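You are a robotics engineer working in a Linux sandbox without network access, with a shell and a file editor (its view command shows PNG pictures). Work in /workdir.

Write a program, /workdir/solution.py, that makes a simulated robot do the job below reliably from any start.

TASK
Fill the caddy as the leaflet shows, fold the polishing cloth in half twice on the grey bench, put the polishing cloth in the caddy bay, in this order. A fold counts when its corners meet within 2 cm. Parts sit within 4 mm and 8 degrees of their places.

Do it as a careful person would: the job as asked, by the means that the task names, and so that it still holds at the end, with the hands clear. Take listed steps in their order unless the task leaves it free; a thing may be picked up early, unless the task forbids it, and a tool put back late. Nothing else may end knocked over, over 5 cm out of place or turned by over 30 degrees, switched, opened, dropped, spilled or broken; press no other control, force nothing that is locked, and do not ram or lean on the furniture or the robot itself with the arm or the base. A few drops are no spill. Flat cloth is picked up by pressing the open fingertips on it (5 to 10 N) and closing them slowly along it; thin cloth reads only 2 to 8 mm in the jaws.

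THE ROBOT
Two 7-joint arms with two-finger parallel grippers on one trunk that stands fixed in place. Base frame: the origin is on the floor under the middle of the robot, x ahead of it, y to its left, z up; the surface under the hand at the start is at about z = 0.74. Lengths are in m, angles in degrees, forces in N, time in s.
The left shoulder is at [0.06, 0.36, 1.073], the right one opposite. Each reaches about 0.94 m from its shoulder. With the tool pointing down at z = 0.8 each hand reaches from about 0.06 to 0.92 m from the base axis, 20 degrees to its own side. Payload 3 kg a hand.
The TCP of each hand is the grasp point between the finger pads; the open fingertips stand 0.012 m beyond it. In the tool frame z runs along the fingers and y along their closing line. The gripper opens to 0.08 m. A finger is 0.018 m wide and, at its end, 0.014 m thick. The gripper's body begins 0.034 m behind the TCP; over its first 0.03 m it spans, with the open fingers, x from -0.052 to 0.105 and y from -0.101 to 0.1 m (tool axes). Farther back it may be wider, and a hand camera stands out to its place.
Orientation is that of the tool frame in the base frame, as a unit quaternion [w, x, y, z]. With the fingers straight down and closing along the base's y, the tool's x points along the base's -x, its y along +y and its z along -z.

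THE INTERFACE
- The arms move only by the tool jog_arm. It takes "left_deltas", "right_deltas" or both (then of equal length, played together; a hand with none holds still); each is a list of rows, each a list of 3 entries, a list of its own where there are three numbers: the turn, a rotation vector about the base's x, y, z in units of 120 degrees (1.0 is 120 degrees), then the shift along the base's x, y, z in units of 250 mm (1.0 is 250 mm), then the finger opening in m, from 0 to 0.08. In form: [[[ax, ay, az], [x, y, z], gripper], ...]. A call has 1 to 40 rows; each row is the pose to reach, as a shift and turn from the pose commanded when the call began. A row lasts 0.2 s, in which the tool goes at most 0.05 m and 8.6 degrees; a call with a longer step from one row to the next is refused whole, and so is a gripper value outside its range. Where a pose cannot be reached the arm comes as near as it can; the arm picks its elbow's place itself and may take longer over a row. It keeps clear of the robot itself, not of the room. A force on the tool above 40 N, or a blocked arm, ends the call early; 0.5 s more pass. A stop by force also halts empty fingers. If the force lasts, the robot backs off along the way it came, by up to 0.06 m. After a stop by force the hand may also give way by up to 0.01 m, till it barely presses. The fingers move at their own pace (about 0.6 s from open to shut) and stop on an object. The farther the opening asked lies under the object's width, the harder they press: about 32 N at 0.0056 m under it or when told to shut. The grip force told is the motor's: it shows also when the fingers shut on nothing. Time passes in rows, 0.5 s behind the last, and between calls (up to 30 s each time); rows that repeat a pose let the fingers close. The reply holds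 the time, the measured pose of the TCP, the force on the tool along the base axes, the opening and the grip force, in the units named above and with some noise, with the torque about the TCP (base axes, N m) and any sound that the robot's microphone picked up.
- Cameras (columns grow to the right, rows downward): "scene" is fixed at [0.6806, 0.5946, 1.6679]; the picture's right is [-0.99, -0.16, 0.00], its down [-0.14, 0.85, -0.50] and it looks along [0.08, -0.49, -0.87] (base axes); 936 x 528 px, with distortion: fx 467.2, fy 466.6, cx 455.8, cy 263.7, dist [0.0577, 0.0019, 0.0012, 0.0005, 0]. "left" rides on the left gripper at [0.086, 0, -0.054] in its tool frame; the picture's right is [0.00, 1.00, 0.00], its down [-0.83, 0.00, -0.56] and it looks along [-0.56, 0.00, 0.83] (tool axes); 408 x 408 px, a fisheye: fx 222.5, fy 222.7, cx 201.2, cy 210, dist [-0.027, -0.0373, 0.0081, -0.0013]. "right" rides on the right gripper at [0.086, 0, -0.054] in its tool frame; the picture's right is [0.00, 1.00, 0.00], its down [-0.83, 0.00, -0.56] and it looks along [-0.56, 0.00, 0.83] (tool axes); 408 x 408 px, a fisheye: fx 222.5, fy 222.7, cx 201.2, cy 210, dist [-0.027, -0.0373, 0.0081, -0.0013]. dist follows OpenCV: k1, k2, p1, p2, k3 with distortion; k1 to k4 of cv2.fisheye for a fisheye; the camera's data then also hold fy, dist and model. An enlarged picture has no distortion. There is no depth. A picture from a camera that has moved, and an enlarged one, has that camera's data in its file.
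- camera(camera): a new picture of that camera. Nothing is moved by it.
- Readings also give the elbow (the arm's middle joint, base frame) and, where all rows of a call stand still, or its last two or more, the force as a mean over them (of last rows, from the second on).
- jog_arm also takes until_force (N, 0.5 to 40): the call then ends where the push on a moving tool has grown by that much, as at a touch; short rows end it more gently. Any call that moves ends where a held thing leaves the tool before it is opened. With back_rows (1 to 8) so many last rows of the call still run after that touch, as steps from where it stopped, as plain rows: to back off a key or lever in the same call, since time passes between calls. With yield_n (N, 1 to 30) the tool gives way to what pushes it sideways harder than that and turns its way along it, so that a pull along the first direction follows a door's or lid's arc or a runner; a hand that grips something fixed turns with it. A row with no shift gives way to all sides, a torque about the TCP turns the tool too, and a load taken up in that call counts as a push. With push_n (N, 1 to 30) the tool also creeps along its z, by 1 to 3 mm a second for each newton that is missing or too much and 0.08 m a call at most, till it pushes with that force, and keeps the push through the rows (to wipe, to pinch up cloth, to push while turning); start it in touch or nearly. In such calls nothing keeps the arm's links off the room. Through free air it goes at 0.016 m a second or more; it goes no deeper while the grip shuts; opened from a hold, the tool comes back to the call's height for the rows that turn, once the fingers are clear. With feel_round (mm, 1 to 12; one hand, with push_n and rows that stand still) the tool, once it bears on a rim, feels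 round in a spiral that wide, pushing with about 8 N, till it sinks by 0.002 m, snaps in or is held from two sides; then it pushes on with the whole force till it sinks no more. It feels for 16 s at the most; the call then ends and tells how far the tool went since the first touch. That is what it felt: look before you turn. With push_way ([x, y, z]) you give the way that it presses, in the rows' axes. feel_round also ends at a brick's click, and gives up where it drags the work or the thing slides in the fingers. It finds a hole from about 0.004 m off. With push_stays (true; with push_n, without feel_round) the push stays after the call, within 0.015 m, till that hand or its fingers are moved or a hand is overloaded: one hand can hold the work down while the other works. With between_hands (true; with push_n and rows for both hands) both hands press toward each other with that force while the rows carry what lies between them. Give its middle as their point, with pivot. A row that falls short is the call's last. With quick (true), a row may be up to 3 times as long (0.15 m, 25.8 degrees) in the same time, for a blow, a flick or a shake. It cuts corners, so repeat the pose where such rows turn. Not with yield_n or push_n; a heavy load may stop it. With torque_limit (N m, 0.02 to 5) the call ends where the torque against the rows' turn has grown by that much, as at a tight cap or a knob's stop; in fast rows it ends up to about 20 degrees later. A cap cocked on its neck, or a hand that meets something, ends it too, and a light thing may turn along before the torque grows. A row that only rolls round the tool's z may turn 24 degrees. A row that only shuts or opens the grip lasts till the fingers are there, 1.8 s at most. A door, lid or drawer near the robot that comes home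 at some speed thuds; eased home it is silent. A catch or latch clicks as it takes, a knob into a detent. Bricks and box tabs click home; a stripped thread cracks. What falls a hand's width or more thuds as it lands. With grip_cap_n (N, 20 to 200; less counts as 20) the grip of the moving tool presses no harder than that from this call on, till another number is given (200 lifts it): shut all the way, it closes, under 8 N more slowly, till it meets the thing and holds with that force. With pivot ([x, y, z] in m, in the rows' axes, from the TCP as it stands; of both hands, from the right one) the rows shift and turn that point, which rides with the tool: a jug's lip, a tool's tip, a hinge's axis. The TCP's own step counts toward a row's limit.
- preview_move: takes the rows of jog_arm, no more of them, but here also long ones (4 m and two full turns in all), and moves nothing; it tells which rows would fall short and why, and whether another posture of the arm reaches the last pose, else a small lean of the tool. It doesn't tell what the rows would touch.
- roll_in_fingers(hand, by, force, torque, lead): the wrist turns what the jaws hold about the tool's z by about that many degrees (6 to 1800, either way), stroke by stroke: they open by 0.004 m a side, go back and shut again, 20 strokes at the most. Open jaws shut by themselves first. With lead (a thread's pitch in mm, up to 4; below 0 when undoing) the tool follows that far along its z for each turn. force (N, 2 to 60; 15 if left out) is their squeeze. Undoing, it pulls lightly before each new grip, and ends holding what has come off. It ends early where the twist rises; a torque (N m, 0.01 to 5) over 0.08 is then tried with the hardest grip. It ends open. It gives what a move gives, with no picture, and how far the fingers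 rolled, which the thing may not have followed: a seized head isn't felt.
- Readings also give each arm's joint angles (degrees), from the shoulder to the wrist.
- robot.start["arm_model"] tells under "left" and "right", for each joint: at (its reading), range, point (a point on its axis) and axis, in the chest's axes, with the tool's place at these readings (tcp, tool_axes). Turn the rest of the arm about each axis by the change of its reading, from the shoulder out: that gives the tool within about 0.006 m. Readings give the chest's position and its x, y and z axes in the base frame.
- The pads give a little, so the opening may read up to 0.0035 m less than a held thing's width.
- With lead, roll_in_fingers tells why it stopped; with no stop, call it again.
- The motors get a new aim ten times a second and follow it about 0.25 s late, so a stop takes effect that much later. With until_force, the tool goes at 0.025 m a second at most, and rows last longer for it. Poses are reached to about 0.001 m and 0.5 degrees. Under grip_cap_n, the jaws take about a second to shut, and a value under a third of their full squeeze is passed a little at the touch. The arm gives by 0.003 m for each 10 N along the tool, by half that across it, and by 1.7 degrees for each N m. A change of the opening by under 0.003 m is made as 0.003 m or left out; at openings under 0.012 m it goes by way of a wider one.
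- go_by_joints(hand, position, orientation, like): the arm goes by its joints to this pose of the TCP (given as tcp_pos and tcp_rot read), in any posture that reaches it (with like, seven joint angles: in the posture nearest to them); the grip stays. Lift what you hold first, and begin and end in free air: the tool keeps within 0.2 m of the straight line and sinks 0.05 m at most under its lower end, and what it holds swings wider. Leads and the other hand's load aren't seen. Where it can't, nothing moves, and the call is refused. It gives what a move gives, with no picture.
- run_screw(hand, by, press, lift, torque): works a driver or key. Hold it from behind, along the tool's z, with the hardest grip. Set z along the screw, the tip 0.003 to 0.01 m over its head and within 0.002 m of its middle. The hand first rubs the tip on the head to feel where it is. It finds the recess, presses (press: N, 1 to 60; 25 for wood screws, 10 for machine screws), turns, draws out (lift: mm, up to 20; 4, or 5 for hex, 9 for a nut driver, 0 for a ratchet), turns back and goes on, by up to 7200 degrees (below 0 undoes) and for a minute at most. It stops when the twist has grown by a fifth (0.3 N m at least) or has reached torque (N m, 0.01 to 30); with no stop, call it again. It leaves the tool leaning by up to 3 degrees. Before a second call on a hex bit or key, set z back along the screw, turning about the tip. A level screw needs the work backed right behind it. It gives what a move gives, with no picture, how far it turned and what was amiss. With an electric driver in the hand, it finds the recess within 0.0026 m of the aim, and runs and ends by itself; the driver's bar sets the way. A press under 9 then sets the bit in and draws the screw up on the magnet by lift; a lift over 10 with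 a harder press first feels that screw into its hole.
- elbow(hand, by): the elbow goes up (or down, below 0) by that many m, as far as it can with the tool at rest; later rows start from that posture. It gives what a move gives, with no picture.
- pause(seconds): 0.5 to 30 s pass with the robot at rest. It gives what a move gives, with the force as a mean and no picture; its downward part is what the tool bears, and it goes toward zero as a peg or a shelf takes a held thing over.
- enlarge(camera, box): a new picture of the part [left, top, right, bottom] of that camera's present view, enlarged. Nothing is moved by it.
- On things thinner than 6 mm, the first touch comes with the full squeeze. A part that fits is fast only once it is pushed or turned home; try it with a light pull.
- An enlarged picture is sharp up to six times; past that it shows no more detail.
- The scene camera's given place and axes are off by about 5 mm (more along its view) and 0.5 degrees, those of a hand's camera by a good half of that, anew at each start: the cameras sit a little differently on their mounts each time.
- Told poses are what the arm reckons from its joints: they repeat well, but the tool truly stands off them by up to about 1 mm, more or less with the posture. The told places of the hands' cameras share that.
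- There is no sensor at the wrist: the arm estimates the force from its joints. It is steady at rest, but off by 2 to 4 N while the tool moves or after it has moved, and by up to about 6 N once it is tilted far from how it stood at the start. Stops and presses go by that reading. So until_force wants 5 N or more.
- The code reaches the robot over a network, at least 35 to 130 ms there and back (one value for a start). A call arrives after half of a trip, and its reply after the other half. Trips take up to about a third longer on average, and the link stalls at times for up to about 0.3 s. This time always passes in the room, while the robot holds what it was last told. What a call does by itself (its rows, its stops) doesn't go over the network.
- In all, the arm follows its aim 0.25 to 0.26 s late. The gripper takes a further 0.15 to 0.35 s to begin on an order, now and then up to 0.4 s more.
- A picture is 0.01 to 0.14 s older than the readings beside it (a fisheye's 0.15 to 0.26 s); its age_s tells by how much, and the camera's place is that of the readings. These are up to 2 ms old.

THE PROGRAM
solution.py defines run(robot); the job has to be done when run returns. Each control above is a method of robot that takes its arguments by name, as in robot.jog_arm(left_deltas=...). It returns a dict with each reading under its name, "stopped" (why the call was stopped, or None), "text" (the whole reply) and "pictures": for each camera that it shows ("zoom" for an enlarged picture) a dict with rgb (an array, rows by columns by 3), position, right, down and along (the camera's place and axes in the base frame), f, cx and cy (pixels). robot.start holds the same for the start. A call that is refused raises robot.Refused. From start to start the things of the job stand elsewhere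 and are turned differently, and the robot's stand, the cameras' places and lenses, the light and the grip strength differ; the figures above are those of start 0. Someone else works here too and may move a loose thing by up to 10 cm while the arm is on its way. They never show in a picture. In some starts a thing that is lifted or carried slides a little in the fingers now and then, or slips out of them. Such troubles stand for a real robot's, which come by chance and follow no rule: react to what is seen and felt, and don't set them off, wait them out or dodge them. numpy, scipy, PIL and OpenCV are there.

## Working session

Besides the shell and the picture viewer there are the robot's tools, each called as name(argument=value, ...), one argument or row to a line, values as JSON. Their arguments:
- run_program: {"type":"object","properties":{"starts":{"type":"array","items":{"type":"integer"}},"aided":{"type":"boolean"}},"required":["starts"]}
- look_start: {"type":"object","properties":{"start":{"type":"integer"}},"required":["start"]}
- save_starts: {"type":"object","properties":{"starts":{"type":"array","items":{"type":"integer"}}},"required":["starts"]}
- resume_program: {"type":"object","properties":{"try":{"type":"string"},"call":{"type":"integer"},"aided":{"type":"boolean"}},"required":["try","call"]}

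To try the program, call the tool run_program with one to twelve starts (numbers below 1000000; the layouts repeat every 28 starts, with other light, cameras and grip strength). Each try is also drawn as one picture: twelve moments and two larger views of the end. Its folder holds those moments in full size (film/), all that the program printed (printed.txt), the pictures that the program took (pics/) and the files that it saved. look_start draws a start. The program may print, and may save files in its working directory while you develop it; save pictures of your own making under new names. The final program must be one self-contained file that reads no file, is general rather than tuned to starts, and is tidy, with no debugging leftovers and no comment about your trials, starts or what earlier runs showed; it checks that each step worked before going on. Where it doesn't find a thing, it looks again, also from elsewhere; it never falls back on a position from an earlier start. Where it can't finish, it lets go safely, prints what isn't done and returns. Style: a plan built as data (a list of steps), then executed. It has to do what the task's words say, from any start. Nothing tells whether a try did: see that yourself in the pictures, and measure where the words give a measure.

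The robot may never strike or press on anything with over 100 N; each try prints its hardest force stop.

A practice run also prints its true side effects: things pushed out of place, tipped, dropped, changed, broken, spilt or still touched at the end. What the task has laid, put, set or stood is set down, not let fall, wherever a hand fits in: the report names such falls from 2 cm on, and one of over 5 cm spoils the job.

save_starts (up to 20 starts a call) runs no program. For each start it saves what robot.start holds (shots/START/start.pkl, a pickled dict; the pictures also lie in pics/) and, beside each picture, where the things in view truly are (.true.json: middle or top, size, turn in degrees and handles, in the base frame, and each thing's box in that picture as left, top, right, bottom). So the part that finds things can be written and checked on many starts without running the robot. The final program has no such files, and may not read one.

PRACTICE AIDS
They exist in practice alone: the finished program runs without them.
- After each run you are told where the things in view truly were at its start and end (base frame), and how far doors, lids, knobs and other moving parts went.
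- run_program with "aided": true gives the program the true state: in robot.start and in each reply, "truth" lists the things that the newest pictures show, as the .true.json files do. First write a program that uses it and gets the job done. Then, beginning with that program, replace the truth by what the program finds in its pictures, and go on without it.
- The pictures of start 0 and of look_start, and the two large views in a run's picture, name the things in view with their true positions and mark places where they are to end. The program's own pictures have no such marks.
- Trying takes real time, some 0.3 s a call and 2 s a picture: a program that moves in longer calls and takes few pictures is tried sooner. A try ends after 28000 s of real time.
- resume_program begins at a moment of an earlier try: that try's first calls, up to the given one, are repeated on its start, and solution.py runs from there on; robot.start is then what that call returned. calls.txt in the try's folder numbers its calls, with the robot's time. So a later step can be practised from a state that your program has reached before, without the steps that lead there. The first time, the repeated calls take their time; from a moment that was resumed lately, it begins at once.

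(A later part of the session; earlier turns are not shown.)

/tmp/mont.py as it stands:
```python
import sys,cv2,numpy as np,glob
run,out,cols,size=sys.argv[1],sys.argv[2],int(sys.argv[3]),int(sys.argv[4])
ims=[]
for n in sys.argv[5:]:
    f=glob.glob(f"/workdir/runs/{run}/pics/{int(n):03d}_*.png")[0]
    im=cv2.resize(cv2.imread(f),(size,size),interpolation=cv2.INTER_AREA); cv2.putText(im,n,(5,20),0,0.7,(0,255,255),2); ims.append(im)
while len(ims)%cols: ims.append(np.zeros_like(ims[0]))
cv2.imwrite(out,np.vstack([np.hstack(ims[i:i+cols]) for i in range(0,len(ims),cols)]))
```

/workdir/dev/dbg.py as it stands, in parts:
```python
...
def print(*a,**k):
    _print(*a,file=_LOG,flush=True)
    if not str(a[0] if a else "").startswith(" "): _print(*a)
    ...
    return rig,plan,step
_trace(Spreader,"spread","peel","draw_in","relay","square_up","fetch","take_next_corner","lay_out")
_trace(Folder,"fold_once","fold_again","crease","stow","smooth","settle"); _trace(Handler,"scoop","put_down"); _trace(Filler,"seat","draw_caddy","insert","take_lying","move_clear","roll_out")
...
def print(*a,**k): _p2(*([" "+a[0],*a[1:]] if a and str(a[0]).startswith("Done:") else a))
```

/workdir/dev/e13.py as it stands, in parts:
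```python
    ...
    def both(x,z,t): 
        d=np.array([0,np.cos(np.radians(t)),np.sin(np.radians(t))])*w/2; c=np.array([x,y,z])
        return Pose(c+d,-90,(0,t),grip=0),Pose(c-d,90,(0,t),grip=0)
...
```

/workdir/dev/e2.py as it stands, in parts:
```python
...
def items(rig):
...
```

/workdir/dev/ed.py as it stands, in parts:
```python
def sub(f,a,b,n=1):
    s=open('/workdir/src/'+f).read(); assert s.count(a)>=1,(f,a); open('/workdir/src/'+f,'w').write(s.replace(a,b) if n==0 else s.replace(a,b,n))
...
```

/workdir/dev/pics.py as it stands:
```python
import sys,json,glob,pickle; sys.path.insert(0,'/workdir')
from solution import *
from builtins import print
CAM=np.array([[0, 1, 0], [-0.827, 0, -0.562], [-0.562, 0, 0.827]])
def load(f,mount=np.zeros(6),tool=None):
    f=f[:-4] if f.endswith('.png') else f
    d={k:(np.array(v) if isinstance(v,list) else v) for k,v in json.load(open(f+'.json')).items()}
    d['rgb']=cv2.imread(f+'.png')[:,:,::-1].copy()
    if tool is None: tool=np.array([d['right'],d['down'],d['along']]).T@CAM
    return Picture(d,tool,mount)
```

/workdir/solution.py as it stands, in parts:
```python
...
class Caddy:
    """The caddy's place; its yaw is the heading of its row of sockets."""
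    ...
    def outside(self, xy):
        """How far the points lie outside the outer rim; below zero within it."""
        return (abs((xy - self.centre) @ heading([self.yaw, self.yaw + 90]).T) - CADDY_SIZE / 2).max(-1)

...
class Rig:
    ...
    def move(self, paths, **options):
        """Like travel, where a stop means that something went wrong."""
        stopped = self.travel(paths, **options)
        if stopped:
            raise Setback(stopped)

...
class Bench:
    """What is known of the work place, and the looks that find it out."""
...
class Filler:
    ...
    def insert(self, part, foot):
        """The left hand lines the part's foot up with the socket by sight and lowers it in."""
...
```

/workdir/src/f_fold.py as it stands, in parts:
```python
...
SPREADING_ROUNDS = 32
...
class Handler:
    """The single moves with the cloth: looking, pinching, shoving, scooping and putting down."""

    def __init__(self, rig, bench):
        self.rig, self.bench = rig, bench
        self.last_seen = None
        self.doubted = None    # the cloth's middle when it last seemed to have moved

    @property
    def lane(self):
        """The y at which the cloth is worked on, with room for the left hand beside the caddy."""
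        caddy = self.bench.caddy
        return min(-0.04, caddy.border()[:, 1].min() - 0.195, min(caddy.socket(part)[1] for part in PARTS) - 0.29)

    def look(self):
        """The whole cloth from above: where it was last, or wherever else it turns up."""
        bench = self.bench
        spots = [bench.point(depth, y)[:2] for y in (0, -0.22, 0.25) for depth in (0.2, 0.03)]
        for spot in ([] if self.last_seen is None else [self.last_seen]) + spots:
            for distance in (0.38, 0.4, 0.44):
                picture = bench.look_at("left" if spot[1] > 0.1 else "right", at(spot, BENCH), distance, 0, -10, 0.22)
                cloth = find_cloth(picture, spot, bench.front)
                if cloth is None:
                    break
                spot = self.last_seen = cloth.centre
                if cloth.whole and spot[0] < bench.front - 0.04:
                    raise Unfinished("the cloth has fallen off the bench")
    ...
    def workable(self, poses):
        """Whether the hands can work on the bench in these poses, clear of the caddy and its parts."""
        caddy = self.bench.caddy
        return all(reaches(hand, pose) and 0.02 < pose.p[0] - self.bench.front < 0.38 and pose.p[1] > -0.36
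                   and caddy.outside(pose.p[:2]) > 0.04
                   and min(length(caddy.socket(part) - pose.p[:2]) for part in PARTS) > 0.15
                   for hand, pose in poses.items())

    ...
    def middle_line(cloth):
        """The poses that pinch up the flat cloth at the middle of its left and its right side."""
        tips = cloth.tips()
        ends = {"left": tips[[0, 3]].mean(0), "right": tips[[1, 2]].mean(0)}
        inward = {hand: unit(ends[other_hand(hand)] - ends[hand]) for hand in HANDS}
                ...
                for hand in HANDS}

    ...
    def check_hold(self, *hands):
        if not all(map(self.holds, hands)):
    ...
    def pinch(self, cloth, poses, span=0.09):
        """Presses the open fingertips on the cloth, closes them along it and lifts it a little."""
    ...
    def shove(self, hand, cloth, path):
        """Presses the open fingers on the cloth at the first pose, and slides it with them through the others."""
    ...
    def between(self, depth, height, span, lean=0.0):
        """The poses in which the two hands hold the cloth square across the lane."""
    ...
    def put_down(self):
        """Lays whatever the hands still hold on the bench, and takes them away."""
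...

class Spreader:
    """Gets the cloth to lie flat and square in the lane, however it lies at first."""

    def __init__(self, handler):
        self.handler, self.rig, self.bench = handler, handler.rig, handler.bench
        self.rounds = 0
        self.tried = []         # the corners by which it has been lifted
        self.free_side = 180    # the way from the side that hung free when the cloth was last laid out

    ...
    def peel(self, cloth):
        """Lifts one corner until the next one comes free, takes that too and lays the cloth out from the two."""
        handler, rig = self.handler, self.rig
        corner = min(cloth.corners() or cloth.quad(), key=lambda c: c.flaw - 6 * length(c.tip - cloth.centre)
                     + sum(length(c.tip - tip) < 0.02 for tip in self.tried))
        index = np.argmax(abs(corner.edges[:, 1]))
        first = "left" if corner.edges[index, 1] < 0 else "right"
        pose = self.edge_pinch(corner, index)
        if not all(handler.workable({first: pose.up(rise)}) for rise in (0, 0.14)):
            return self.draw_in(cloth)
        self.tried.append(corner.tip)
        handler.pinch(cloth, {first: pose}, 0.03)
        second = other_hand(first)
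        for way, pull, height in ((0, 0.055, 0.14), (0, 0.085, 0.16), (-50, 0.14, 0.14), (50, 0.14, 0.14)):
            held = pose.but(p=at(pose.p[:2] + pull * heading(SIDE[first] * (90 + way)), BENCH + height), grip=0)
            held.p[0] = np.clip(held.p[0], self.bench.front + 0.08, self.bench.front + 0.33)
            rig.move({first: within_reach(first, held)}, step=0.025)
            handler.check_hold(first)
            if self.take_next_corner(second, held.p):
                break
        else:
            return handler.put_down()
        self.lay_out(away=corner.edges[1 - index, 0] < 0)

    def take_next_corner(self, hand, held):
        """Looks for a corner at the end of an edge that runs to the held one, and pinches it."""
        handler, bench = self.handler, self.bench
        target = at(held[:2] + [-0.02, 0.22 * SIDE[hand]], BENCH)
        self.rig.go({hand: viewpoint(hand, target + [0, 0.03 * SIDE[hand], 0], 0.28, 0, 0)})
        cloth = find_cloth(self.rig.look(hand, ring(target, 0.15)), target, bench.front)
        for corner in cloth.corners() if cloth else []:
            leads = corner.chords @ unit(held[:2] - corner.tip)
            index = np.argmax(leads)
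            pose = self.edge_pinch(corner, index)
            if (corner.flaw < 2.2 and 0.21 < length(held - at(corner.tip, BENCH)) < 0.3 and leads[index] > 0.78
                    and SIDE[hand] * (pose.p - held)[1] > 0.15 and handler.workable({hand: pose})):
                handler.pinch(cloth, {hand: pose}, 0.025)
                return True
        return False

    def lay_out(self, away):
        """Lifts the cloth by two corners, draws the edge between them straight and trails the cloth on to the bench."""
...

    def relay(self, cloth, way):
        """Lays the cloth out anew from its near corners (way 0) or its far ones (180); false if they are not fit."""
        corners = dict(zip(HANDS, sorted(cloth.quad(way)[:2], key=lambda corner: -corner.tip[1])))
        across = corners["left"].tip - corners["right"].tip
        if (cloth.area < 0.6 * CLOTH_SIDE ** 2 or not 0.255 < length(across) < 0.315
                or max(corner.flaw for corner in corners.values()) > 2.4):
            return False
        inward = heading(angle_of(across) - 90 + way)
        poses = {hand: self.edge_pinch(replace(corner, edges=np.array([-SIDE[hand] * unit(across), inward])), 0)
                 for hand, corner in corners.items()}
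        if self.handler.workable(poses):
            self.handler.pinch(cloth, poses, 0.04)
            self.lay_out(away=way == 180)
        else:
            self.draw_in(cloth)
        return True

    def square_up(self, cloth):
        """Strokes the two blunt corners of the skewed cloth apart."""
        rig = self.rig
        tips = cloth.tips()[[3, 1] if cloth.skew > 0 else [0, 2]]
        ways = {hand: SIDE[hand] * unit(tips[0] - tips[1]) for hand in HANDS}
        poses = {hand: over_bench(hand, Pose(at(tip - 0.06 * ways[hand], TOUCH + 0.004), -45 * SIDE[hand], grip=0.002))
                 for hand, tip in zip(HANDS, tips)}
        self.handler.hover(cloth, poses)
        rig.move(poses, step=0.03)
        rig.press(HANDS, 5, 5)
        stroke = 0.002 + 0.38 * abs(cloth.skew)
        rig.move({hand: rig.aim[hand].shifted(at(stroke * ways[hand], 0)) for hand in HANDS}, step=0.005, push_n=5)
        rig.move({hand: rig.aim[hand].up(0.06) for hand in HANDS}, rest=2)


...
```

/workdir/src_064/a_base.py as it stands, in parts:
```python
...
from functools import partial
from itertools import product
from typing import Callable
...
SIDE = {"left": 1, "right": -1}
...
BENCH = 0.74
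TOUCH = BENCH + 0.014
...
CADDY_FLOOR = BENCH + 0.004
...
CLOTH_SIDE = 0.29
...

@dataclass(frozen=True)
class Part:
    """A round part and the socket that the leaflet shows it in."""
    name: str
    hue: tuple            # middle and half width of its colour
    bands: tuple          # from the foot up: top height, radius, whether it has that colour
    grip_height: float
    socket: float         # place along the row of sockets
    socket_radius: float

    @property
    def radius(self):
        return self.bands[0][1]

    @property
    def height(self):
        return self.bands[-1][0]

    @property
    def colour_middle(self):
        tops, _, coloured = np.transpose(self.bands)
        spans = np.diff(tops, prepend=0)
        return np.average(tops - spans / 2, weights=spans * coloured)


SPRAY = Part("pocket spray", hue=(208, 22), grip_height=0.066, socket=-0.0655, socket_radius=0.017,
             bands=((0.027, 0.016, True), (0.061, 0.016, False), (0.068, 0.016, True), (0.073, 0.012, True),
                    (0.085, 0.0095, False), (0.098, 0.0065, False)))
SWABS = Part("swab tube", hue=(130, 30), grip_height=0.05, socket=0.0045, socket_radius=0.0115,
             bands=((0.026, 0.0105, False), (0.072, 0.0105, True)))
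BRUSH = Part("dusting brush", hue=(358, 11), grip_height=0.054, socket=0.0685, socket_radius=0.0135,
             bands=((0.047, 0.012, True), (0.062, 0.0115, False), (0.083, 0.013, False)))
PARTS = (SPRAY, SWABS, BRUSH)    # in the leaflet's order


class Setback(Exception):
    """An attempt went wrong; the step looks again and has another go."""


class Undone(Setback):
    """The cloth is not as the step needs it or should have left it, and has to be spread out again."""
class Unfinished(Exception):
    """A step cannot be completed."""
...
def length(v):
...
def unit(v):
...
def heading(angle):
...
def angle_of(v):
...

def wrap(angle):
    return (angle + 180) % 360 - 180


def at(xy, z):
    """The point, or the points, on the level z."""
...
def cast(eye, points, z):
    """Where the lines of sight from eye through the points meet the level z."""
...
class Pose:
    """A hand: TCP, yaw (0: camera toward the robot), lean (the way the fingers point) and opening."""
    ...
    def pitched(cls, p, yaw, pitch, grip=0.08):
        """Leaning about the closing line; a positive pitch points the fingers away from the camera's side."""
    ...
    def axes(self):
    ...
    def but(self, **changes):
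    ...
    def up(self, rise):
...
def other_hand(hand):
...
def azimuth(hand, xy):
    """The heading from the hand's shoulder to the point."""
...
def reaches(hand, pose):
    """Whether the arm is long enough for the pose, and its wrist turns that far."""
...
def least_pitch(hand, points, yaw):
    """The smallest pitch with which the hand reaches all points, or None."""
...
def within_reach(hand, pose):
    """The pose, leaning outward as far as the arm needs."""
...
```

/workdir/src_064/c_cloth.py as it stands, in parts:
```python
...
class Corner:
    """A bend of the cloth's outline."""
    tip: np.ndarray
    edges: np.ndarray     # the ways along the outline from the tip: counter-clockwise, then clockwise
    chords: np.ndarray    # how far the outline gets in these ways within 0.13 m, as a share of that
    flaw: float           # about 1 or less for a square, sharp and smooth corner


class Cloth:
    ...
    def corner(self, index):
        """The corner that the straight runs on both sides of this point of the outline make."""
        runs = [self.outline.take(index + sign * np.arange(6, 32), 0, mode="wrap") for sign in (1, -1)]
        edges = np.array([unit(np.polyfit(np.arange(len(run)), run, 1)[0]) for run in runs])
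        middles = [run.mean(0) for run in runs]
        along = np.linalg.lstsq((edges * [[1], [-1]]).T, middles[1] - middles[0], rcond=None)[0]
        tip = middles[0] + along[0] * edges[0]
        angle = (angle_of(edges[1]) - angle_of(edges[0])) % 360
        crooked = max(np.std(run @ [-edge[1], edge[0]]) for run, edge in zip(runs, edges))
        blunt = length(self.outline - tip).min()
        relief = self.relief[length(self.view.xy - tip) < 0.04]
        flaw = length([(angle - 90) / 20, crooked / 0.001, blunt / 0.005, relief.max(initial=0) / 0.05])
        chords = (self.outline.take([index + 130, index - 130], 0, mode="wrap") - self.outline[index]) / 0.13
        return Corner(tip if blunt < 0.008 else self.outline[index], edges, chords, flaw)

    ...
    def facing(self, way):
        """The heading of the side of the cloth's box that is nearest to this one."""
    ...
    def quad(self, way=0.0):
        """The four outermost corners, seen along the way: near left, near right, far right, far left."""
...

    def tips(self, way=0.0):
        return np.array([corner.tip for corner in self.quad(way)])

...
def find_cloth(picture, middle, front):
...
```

```bash
cd /workdir; for r in 059_start280 059_start281 059_start282; do echo $r; sed -n '/== spread/,/== fold_once/p' runs/$r/log.txt | grep "==\|> cloth\|TRUE\|grip_cap" | cut -c1-210 | head -18; done; ls runs | grep ^059
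```

```text
059_start280
 == spread at call 152 real 356
   > cloth c154 whole True area 0.0220 tips [[707, 129], [697, -87], [739, -95], [848, 64]] sides [216, 43, 193, 156] flaw [2.6, 2.5, 3.8, 0.7] skew 13
         TRUE [[773, 102, 746], [710, 59, 741], [699, -83, 741], [845, 63, 741]] top 0.792 sides [76, 142, 206, 82] diag 199,135 fold1 142 worst 206
 == relay at call 154 real 364
 == relay at call 154 real 364
 == peel at call 154 real 364
 == draw_in at call 154 real 364
   > cloth c165 whole True area 0.0232 tips [[573, 105], [608, -126], [632, -125], [738, 40]] sides [234, 24, 196, 178] flaw [2.3, 1.5, 2.4, 0.6] skew 27
         TRUE [[653, 81, 741], [589, 36, 741], [605, -125, 741], [736, 40, 741]] top 0.774 sides [78, 162, 211, 93] diag 212,147 fold1 162 worst 212
 == relay at call 165 real 400
 == relay at call 165 real 400
 == peel at call 165 real 400
  #172 t=293.8 real=422 n=2 {'push_n': 7, 'grip_cap_n': 60} l [0.7197, 0.0268, 0.7538] F[-0.3, -0.7, 7.2] w0.0024 ey0.22 
 == take_next_corner at call 174 real 432
   > cloth c176 whole False area 0.0344 tips [[577, 45], [654, -134], [827, 183], [827, 185]] sides [195, 361, 2, 287] flaw [4.0, 0.7, 4.1, 4.3] skew -77
         TRUE [[657, 80, 741], [590, 38, 741], [653, -131, 741], [725, 98, 867]] top 0.881 sides [79, 180, 271, 144] diag 211,194 fold1 180 worst 271
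  #181 t=308.0 real=467 n=2 {'push_n': 7, 'grip_cap_n': 60} r [0.6624, -0.108, 0.7537] F[-1.2, -0.3, 7.8] w0.0022 ey-0.33 
 == lay_out at call 182 real 472
059_start281
 == spread at call 164 real 355
   > cloth c166 whole True area 0.0221 tips [[653, 75], [645, -138], [686, -148], [797, 12]] sides [214, 41, 194, 157] flaw [1.8, 2.2, 2.3, 0.7] skew 12
         TRUE [[723, 52, 746], [660, 9, 741], [649, -133, 741], [795, 13, 741]] top 0.792 sides [76, 142, 206, 82] diag 199,135 fold1 142 worst 206
 == relay at call 166 real 363
 == relay at call 166 real 363
 == peel at call 166 real 363
 == draw_in at call 166 real 363
   > cloth c175 whole True area 0.0234 tips [[569, 42], [620, -185], [646, -179], [736, -5]] sides [233, 27, 196, 174] flaw [2.3, 1.2, 2.0, 0.7] skew 19
         TRUE [[655, 24, 741], [592, -18, 741], [620, -181, 741], [735, -4, 741]] top 0.783 sides [76, 165, 211, 85] diag 208,144 fold1 165 worst 211
 == relay at call 175 real 393
 == relay at call 175 real 393
 == peel at call 175 real 393
  #182 t=291.6 real=413 n=2 {'push_n': 7, 'grip_cap_n': 60} l [0.72, -0.0207, 0.754] F[-3.6, -1.2, 7.2] w0.0026 ey0.24 
 == take_next_corner at call 184 real 423
   > cloth c186 whole False area 0.0411 tips [[579, 6], [673, -186], [840, 133], [839, 133]] sides [214, 359, 1, 289] flaw [4.1, 0.6, 3.7, 3.6] skew -70
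         TRUE [[659, 24, 741], [592, -17, 741], [673, -182, 741], [723, 53, 867]] top 0.881 sides [79, 184, 271, 144] diag 206,195 fold1 184 worst 271
  #191 t=305.7 real=457 n=2 {'push_n': 7, 'grip_cap_n': 60} r [0.6817, -0.1599, 0.7537] F[-2.1, -2.0, 8.2] w0.0026 ey-0.33 
 == lay_out at call 192 real 462
059_start282
 == spread at call 169 real 382
   > cloth c172 whole True area 0.0223 tips [[504, 130], [495, -87], [536, -94], [647, 65]] sides [217, 42, 193, 158] flaw [1.9, 2.1, 2.2, 0.7] skew 11
         TRUE [[573, 102, 746], [510, 58, 741], [499, -83, 741], [645, 63, 741]] top 0.792 sides [77, 141, 206, 82] diag 199,135 fold1 141 worst 206
 == relay at call 172 real 393
 == relay at call 172 real 393
 == peel at call 172 real 393
  #179 t=286.0 real=416 n=2 {'push_n': 7, 'grip_cap_n': 60} l [0.6303, 0.0491, 0.7538] F[-1.0, -0.7, 6.2] w0.0024 ey0.22 
 == take_next_corner at call 181 real 426
   > cloth c183 whole False area 0.0370 tips [[497, 80], [567, -111], [740, 202], [740, 202]] sides [204, 358, 0, 271] flaw [4.8, 0.7, 2.6, 2.6] skew -87
         TRUE [[576, 105, 741], [509, 59, 741], [566, -110, 741], [633, 119, 869]] top 0.883 sides [81, 178, 271, 141] diag 215,188 fold1 178 worst 271
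  #188 t=299.8 real=459 n=2 {'push_n': 7, 'grip_cap_n': 60} r [0.5769, -0.0869, 0.7536] F[-0.5, 1.7, 7.3] w0.0024 ey-0.29 
 == lay_out at call 189 real 464
   > cloth c201 whole True area 0.0863 tips [[391, 112], [388, -178], [668, -199], [679, 101]] sides [289, 281, 300, 289] flaw [0.7, 0.7, 1.2, 1.1] skew 13
         TRUE [[391, 110, 741], [388, -176, 742], [672, -196, 741], [673, 91, 742]] top 0.755 sides [286, 285, 287, 283] diag 415,391 fold1 285 worst 415
 == square_up at call 201 real 522
   > cloth c212 whole True area 0.0884 tips [[394, 113], [385, -181], [669, -200], [686, 101]] sides [295, 284, 302, 293] flaw [0.6, 0.7, 1.2, 0.9] skew 4
         TRUE [[393, 112, 741], [385, -180, 742], [673, -197, 741], [683, 95, 742]] top 0.751 sides [292, 289, 292, 290] diag 417,405 fold1 290 worst 417
 == fold_once at call 212 real 550
059_start280
059_start281
059_start282
059_start283
059_start284
059_start285
059_start286
059_start293
059_start294
059_start295
059_start299
059_start302
```

```bash
cd /workdir; cp -r src src_070; cp solution.py solution_070.py; python - <<'E'
import sys; sys.path.insert(0,"dev")
from ed import *
sub("a_base.py",'''def wrap(angle):''','''def turned(xy, angle):
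    return xy @ heading([angle, angle + 90])


def wrap(angle):''')
sub("a_base.py","from itertools import product","from itertools import permutations, product")
sub("c_cloth.py",'''    """A bend of the cloth's outline."""
''','''    """A bend of the cloth's outline."""
    index: int            # along the outline
''')
sub("c_cloth.py","return Corner(tip if","return Corner(index, tip if")
sub("c_cloth.py",'''    def tips(self, way=0.0):''','''    def free_sides(self):
        """The pairs of corners, in counter-clockwise order, between which the outline is one whole side."""
        corners = [corner for corner in self.quad() + self.corners() if corner.flaw < 2.4]
        return [(start, end) for start, end in permutations(corners, 2)
                if 0.255 < length(end.tip - start.tip) < 0.315 and (end.index - start.index) % len(self.outline) < 330]

    def tips(self, way=0.0):''')
sub("c_cloth.py",'''    @property
    def is_flat(self):''','''    @property
    def heart(self):
        """The spot that lies deepest within the outline."""
        return self.view.xy.reshape(-1, 2)[np.argmax(ndimage.distance_transform_edt(self.mask))]

    @property
    def is_heaped(self):
        return self.area < 0.6 * CLOTH_SIDE ** 2

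    @property
    def is_flat(self):''')
between("f_fold.py","class Spreader:","    def take_next_corner",'''@dataclass(frozen=True)
class Hold:
    """A way of taking the cloth by an edge: at one corner, or at both."""
    pinches: list
    inward: np.ndarray    # the way from that edge into the cloth
    cost: float


def edge_pinch(tip, along, inward):
    """The pose that pinches up an edge right by its corner, with the camera on the corner's side."""
    return Pose(at(tip + 0.02 * along + 0.014 * inward, TOUCH), angle_of(along), grip=0.04)


class Spreader:
    """Gets the cloth to lie flat and square in the lane, however it lies at first."""

    def __init__(self, handler):
        self.handler, self.rig, self.bench = handler, handler.rig, handler.bench
        self.rounds = 0
        self.slides = 0         # since the cloth was last lifted
        self.relaid = 0         # how often it was laid out by a whole side since it was last lifted by one corner
        self.tried = []         # the corners by which it has been lifted
        self.free_side = 180    # the way from the side that hung free when it was last laid out

    def spread(self):
        """Looks at the cloth and betters its lie, until it is fit to be folded."""
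        handler, squared = self.handler, 0
        while self.rounds < SPREADING_ROUNDS:
            cloth = handler.look()
            self.rounds += 1
            ready = (cloth.is_flat and max(corner.flaw for corner in cloth.quad()) < 1.55 + 0.1 * self.rounds
                     and abs(cloth.facing(0)) < 20 and handler.workable(handler.middle_line(cloth)))
            if self.bench.caddy.outside(cloth.centre) < 0.04:
                self.fetch(cloth)
            elif not ready:
                self.take_up(cloth)
            elif abs(cloth.skew) > 0.01 + 0.004 * squared:
                squared += 1
                self.square_up(cloth)
            else:
                return
        raise Unfinished("the cloth does not come to lie flat")

    def fetch(self, cloth):
        """Lifts the cloth by its middle, off the caddy if it lies there, and lays it in the lane."""
        pose = Pose(at(cloth.heart, CADDY_FLOOR + 0.02), self.bench.caddy.yaw, grip=0.05)
        self.slides = 0
        self.handler.pinch(cloth, {"left": within_reach("left", pose)}, 0.02)
        self.handler.put_down()

    def holds(self, cloth):
        """The ways of taking the cloth: by a whole side as long as that helps, or else by a sharp outlying corner."""
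        holds = []
        for start, end in cloth.free_sides() if self.relaid < (2 if cloth.is_heaped else 5) else []:
            along = unit(end.tip - start.tip)
            inward = turned(along, 90)
            cost = (start.flaw + end.flaw) / 4 + 2 * (inward @ heading(self.free_side) < -0.7)
            holds.append(Hold([edge_pinch(start.tip, along, inward), edge_pinch(end.tip, -along, inward)], inward, cost))
        for corner in [] if holds else cloth.corners() or cloth.quad():
            cost = corner.flaw - 6 * length(corner.tip - cloth.centre) + sum(
                length(corner.tip - spot) < 0.04 for spot in self.tried)
            holds += [Hold([edge_pinch(corner.tip, along, inward)], inward, cost - 0.1 * abs(along[1]))
                      for along, inward in permutations(corner.edges)]
        return holds

    def placements(self, cloth):
        """Turns and shifts for the cloth: none at all, and those that bring it to the near end of the lane."""
        front, options = self.bench.front, [(0, np.zeros(2))]
        for turn in range(-165, 181, 15) if self.slides < 3 else []:
            nearest = turned(cloth.outline - cloth.centre, turn)[:, 0].min()
            x = max(min(front + 0.19, 0.64), front + 0.03 - nearest)
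            options.append((turn, np.array([x, self.handler.lane + 0.04 * cloth.is_heaped]) - cloth.centre))
        return options

    def assign(self, pinches):
        """The pinches by hand, each from its hand's own side; None if the hands cannot make them."""
        poses = {"left" if wrap(pose.yaw) < 0 else "right": pose.but(yaw=wrap(pose.yaw)) for pose in pinches}
        fit = all(abs(abs(pose.yaw) - 90) < 52 and self.handler.workable({hand: pose.up(rise)})
                  for hand, pose in poses.items() for rise in (0, 0.14))
        return poses if fit else None

    def take_up(self, cloth):
        """Lays the cloth out anew by the best hold, or first slides it to where the hands can take that hold."""
        holds, options = self.holds(cloth), []
        sharp = np.array([corner.tip for corner in cloth.corners() if corner.flaw < 1.5]).reshape(-1, 2)
        for turn, shift in self.placements(cloth):
            def placed(xy):
                return cloth.centre + shift + turned(xy - cloth.centre, turn)

            effort = 0.2 * shift.any() + abs(turn) / 90
            too_far = any(not reaches("left", Pose(at(placed(tip), TOUCH), -90)) for tip in sharp if tip[1] > -0.1)
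            for hold in holds:
                poses = self.assign([pose.but(p=at(placed(pose.p[:2]), TOUCH), yaw=pose.yaw + turn)
                                     for pose in hold.pinches])
                if poses:
                    options.append((hold.cost + effort + too_far * (len(poses) == 1), hold, poses, turn, shift))
        if not options:
            return self.fetch(cloth)
        _, hold, poses, turn, shift = min(options, key=lambda option: option[0])
        if shift.any():
            return self.slide(cloth, turn, shift)
        self.slides, self.relaid = 0, (self.relaid + 1) * (len(poses) == 2)
        if len(poses) == 2:
            self.handler.pinch(cloth, poses, 0.04)
        elif not self.peel(cloth, *poses.popitem()):
            return self.handler.put_down()
        self.lay_out(away=hold.inward[0] < 0)

    def slide(self, cloth, turn, shift):
        """Shoves the cloth that far; it is turned only once it is near."""
        turn = turn * (length(shift) < 0.1)
        lead = unit(shift) * 0.35 * ((cloth.outline - cloth.centre) @ unit(shift)).max()
        start = cloth.heart if turn else cloth.centre + lead
        end = cloth.centre + shift + turned(start - cloth.centre, turn)
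        hand = "left" if start[1] > 0 else "right"
        if turn:
            yaw = azimuth(hand, start) - 45 * SIDE[hand] - turn / 2
            path = [within_reach(hand, Pose(at(xy, TOUCH), yaw + by))
                    for xy, by in ((start, 0), (end + [0.03, 0], turn), (end, turn))]
        else:
            yaw = azimuth(hand, start) + (angle_of(shift) - azimuth(hand, start) + 90) % 180 - 90
            pitch = least_pitch(hand, [at(start, TOUCH), at(end, TOUCH)], yaw) or 0
            path = [Pose.pitched(at(xy, TOUCH), yaw, pitch) for xy in (start, end)]
        self.slides, self.free_side = self.slides + 1, self.free_side + turn
        self.handler.shove(hand, cloth, path)

    def peel(self, cloth, hand, pose):
        """Lifts one corner until the next one comes free, and takes that too; false if none does."""
        handler = self.handler
        self.tried.append(pose.p[:2])
        handler.pinch(cloth, {hand: pose}, 0.03)
        for way, pull, height in ((0, 0.055, 0.14), (0, 0.085, 0.16), (-50, 0.14, 0.14), (50, 0.14, 0.14)):
            held = pose.but(p=at(pose.p[:2] + pull * heading(SIDE[hand] * (90 + way)), BENCH + height), grip=0)
            held.p[0] = np.clip(held.p[0], self.bench.front + 0.08, self.bench.front + 0.33)
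            self.rig.move({hand: within_reach(hand, held)}, step=0.025)
            handler.check_hold(hand)
            if self.take_next_corner(other_hand(hand), held.p):
                return True
        return False

''')
sub("f_fold.py","pose = self.edge_pinch(corner, index)","pose = edge_pinch(corner.tip, corner.edges[index], corner.edges[1 - index])")
between("f_fold.py","    def relay(self","    def square_up","")
E
sed -i 's/"spread","peel","draw_in","relay"/"spread","peel","slide","take_up"/' dev/dbg.py; dev/mk.sh; awk 'length>120' solution.py; sed -n '/def take_next_corner/,/def lay_out/p' solution.py
cd /tmp; cat > /tmp/a2.py <<'E'
import sys; sys.path.insert(0,'/workdir/dev')
from pics import *
import re,time
from types import SimpleNamespace as NS
def decide(c,front,caddy):
    b=Bench(None); b.front=front; b.caddy=caddy; h=Handler(None,b); s=Spreader(h); out=[]
    s.fetch=lambda c: out.append("fetch"); s.slide=lambda c,t,sh: out.append(f"slide {t} {sh.round(2)}")
    s.peel=lambda c,hand,p: out.append(f"peel {hand} {p.p[:2].round(2)} {p.yaw:.0f}") or True
    h.pinch=lambda c,ps,sp: out.append("side "+str([(k,p.p[:2].round(2).tolist(),round(p.yaw)) for k,p in ps.items()])); s.lay_out=lambda away: out.append(f"away {away}")
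    t=time.time(); s.take_up(c); return " ".join(out)+f" ({time.time()-t:.1f}s)"
def looks(run):
    fs=sorted(glob.glob(f'/workdir/runs/{run}/pics/*_zoom.png'),key=lambda p:int(p.split('/')[-1].split('_')[0]))
    for f in fs:
        p=load(f)
        if p.eye[2]>1.05: yield int(f.split('/')[-1].split('_')[0]),p
if __name__=="__main__":
  for run,front,cx,cy,yaw,count in [("070_start1023",.538,.813,.25,-10,5),("070_start1012",.438,.783,.377,89,2),("070_start1013",.488,.688,.303,-90,2),("064_start1008",.538,.742,.37,-88,2),("064_start1009",.488,.838,.248,18,2),("064_start1002",.288,.601,.253,5,1),("070_start1021",.438,.762,.316,-174,2),("070_start1022",.338,.676,.477,87,1),("064_start1010",.338,.683,.342,178,1),("064_start1011",.338,.667,.325,168,1),("070_start1020",.388,.586,.401,-89,1),("070_start1018",.438,.641,.306,-90,2)]:
    k=0
    for n,p in looks(run):
        c=find_cloth(p,cast(p.eye,p.eye+p.axes[2],BENCH),front)
        if c is None or not c.whole: continue
        if c.is_heaped: print(run,n,f"{c.area:.3f}",c.centre.round(2),decide(c,front,Caddy(np.array([cx,cy]),yaw)))
        k+=1
        if k>=count: break
E
python /tmp/a2.py
```

```text
            holds.append(Hold([edge_pinch(start.tip, along, inward), edge_pinch(end.tip, -along, inward)], inward, cost))
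    def take_next_corner(self, hand, held):
        """Looks for a corner at the end of an edge that runs to the held one, and pinches it."""
        handler, bench = self.handler, self.bench
        target = at(held[:2] + [-0.02, 0.22 * SIDE[hand]], BENCH)
        self.rig.go({hand: viewpoint(hand, target + [0, 0.03 * SIDE[hand], 0], 0.28, 0, 0)})
        cloth = find_cloth(self.rig.look(hand, ring(target, 0.15)), target, bench.front)
        for corner in cloth.corners() if cloth else []:
            leads = corner.chords @ unit(held[:2] - corner.tip)
            index = np.argmax(leads)
            pose = edge_pinch(corner.tip, corner.edges[index], corner.edges[1 - index])
            if (corner.flaw < 2.2 and 0.21 < length(held - at(corner.tip, BENCH)) < 0.3 and leads[index] > 0.78
                    and SIDE[hand] * (pose.p - held)[1] > 0.15 and handler.workable({hand: pose})):
                handler.pinch(cloth, {hand: pose}, 0.025)
                return True
        return False

    def lay_out(self, away):
070_start1023 199 0.024 [0.76 0.02] slide 0 [-0.12 -0.07] (0.2s)
070_start1023 235 0.038 [ 0.65 -0.09] slide -75 [0.09 0.04] (0.2s)
070_start1023 247 0.038 [ 0.66 -0.05] slide 75 [0.07 0.01] (0.2s)
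070_start1023 256 0.038 [ 0.67 -0.05] slide 75 [0.07 0.  ] (0.2s)
070_start1023 266 0.038 [ 0.67 -0.05] slide 75 [0.06 0.  ] (0.2s)
070_start1012 180 0.022 [ 0.66 -0.03] peel left [ 0.73 -0.  ] -100 away True (0.3s)
070_start1013 196 0.022 [ 0.71 -0.08] slide 0 [-0.07  0.06] (0.3s)
070_start1013 206 0.024 [ 0.64 -0.01] peel left [0.72 0.01] -108 away True (0.3s)
064_start1008 182 0.022 [0.76 0.02] slide 0 [-0.12 -0.02] (0.3s)
064_start1008 195 0.024 [0.65 0.  ] peel left [0.72 0.03] -110 away True (0.2s)
064_start1009 178 0.021 [ 0.71 -0.03] slide 0 [-0.07 -0.03] (0.2s)
064_start1009 188 0.023 [ 0.65 -0.05] peel left [ 0.72 -0.02] -102 away True (0.3s)
064_start1002 186 0.021 [ 0.51 -0.03] peel left [ 0.58 -0.  ] -101 away True (0.3s)
070_start1021 214 0.022 [ 0.65 -0.03] peel left [ 0.72 -0.  ] -101 away True (0.3s)
070_start1022 244 0.022 [0.55 0.02] peel left [0.62 0.05] -101 away True (0.3s)
064_start1010 190 0.022 [0.56 0.02] peel left [0.63 0.04] -101 away True (0.3s)
064_start1011 188 0.022 [ 0.55 -0.03] peel left [ 0.62 -0.  ] -102 away True (0.4s)
070_start1020 231 0.022 [0.6  0.03] peel left [0.67 0.05] -101 away True (0.3s)
070_start1018 189 0.022 [ 0.66 -0.03] peel left [0.73 0.  ] -101 away True (0.3s)
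```

```bash
cd /workdir; python - <<'E'
import sys; sys.path.insert(0,"dev")
from ed import *
sub("f_fold.py",'''            cost = (start.flaw + end.flaw) / 4 + 2 * (inward @ heading(self.free_side) < -0.7)
            holds.append(Hold([edge_pinch(start.tip, along, inward), edge_pinch(end.tip, -along, inward)], inward, cost))
''','''            pinches = [edge_pinch(start.tip, along, inward), edge_pinch(end.tip, -along, inward)]
            just_held = inward @ heading(self.free_side) < -0.7
            holds.append(Hold(pinches, inward, (start.flaw + end.flaw) / 4 + 2 * just_held))
''')
E
dev/mk.sh; ls runs/070_start1017/pics | grep png | sort -n | tr '\n' ' ' | cut -c300-1100; echo; sed -n 88,215p runs/070_start1017/calls.txt | awk 'NR==1{p=$2}{printf "%s:%.1f:%s ",$1,$2-p,substr($4,1,3);p=$2}'; echo; ls runs/070_start1020/pics | grep zoom.png | sort -n | tr '\n' ' ' | cut -c1-200
```

```text
_left.png 096_right.png 098_right.png 113_left.png 117_left.png 119_left.png 126_zoom.png 134_zoom.png 142_zoom.png 146_zoom.png 151_zoom.png 155_zoom.png 163_zoom.png 167_zoom.png 172_zoom.png 188_left.png 190_left.png 192_left.png 194_left.png 198_left.png 200_left.png 207_zoom.png 214_zoom.png 222_zoom.png 226_zoom.png 233_left.png 235_left.png 237_right.png 239_right.png 252_left.png 255_left.png 258_left.png 264_zoom.png 274_left.png 276_left.png 279_zoom.png 281_right.png 289_zoom.png 293_left.png 301_zoom.png 303_right.png 320_zoom.png 322_left.png 332_zoom.png 334_zoom.png 337_left.png 353_zoom.png 356_zoom.png 360_right.png 368_zoom.png 375_left.png 382_zoom.png 383_zoom.png 396_zoom.png 398_zoom.png 400_right.png 406_zoom.png 408_right.png 418_zoom.png 420_left.png 427_left.png 43

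88:0.0:jog 89:2.6:jog 90:3.1:jog 91:0.0:cam 92:2.7:jog 93:2.4:jog 94:0.0:cam 95:5.0:jog 96:0.0:cam 97:0.8:jog 98:2.3:jog 99:1.6:jog 100:1.1:jog 101:3.6:jog 102:0.0:enl 103:1.7:jog 104:1.2:jog 105:1.1:jog 106:1.2:jog 107:1.7:jog 108:1.4:jog 109:0.0:enl 110:1.7:jog 111:1.2:jog 112:1.1:jog 113:1.2:jog 114:1.7:jog 115:1.4:jog 116:0.0:enl 117:1.7:jog 118:1.7:jog 119:1.4:jog 120:0.1:enl 121:1.6:jog 122:1.8:jog 123:1.4:jog 124:0.0:enl 125:1.7:jog 126:1.8:jog 127:1.3:jog 128:0.1:enl 129:1.7:jog 130:1.1:jog 131:1.2:jog 132:1.1:jog 133:1.9:jog 134:1.4:jog 135:0.0:enl 136:1.7:jog 137:1.8:jog 138:1.4:jog 139:0.0:enl 140:1.8:jog 141:1.9:jog 142:1.4:jog 143:0.0:enl 144:1.7:jog 145:1.2:jog 146:1.1:jog 147:1.2:jog 148:1.5:jog 149:1.3:jog 150:1.0:jog 151:3.6:jog 152:2.7:jog 153:0.9:jog 154:1.2:jog 155:2.7:jog 156:2.0:jog 157:0.0:cam 158:3.5:jog 159:0.1:cam 160:2.7:jog 161:0.1:cam 162:3.4:jog 163:0.0:cam 164:2.9:jog 165:2.4:jog 166:0.0:cam 167:4.7:jog 168:0.0:cam 169:1.0:jog 170:2.3:jog 171:1.2:jog 172:1.3:jog 173:3.5:jog 174:0.1:enl 175:1.7:jog 176:1.1:jog 177:1.2:jog 178:1.2:jog 179:1.7:jog 180:1.4:jog 181:0.0:enl 182:1.7:jog 183:1.2:jog 184:1.2:jog 185:1.1:jog 186:1.8:jog 187:1.3:jog 188:0.1:enl 189:1.6:jog 190:1.9:jog 191:1.4:jog 192:0.0:enl 193:1.7:jog 194:2.6:jog 195:1.1:jog 196:1.2:jog 197:2.5:jog 198:0.1:cam 199:3.2:jog 200:0.1:cam 201:2.2:jog 202:0.0:cam 203:2.9:jog 204:0.0:cam 205:1.0:jog 206:2.5:jog 207:1.4:jog 208:1.1:jog 209:2.8:jog 210:2.7:jog 211:1.1:jog 212:1.2:jog 213:2.5:jog 214:1.8:jog 215:2.4:jog 
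082_zoom.png 090_zoom.png 132_zoom.png 139_zoom.png 144_zoom.png 152_zoom.png 158_zoom.png 166_zoom.png 171_zoom.png 178_zoom.png 220_zoom.png 231_zoom.png 243_zoom.png 263_zoom.png 274_zoom.png 277_z
```

```bash
cd /tmp; cat > /tmp/a3.py <<'E'
import sys; sys.path.insert(0,'/workdir/dev')
from pics import *
for run in sorted(glob.glob('/workdir/runs/0[67][40]_start10*')):
    out=[]
    for f in sorted(glob.glob(run+'/pics/*_zoom.png'),key=lambda p:int(p.split('/')[-1].split('_')[0]))[:22]:
        p=load(f)
        if p.eye[2]>1.0: break
        hsv=cv2.cvtColor(p.data['rgb'],cv2.COLOR_RGB2HSV); h=hsv[len(hsv)*2//3:,len(hsv)//3:len(hsv)*2//3].reshape(-1,3); h=h[h[:,1]>110]; m=np.median(h[:,0])*2
        out.append("S" if 180<m<240 else "T" if 90<m<170 else "B")
    print(run[-13:],"".join(out),end=" | ")
E
python /tmp/a3.py; cd /workdir; python /tmp/mont.py 070_start1017 /tmp/m1.png 4 380 126 134 142 146 172 207 222 226
```

```text
064_start1000 STB | 064_start1001 STB | 064_start1002 SSTB | 064_start1003 STTB | 064_start1004 STB | 064_start1005 STBB | 064_start1006 STB | 064_start1007 STTB | 064_start1008 STB | 064_start1009 STB | 064_start1010 STTTB | 064_start1011 STTB | 070_start1012 STB | 070_start1013 SSTTB | 070_start1014 STTTB | 070_start1015 SSTB | 070_start1016 STBB | 070_start1017 STTTTTTTTTTTTTB | 070_start1018 STTB | 070_start1019 STB | 070_start1020 SSTTTTTTTTB | 070_start1021 SSTB | 070_start1022 SSSSTTTTB | 070_start1023 STTB | 
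```

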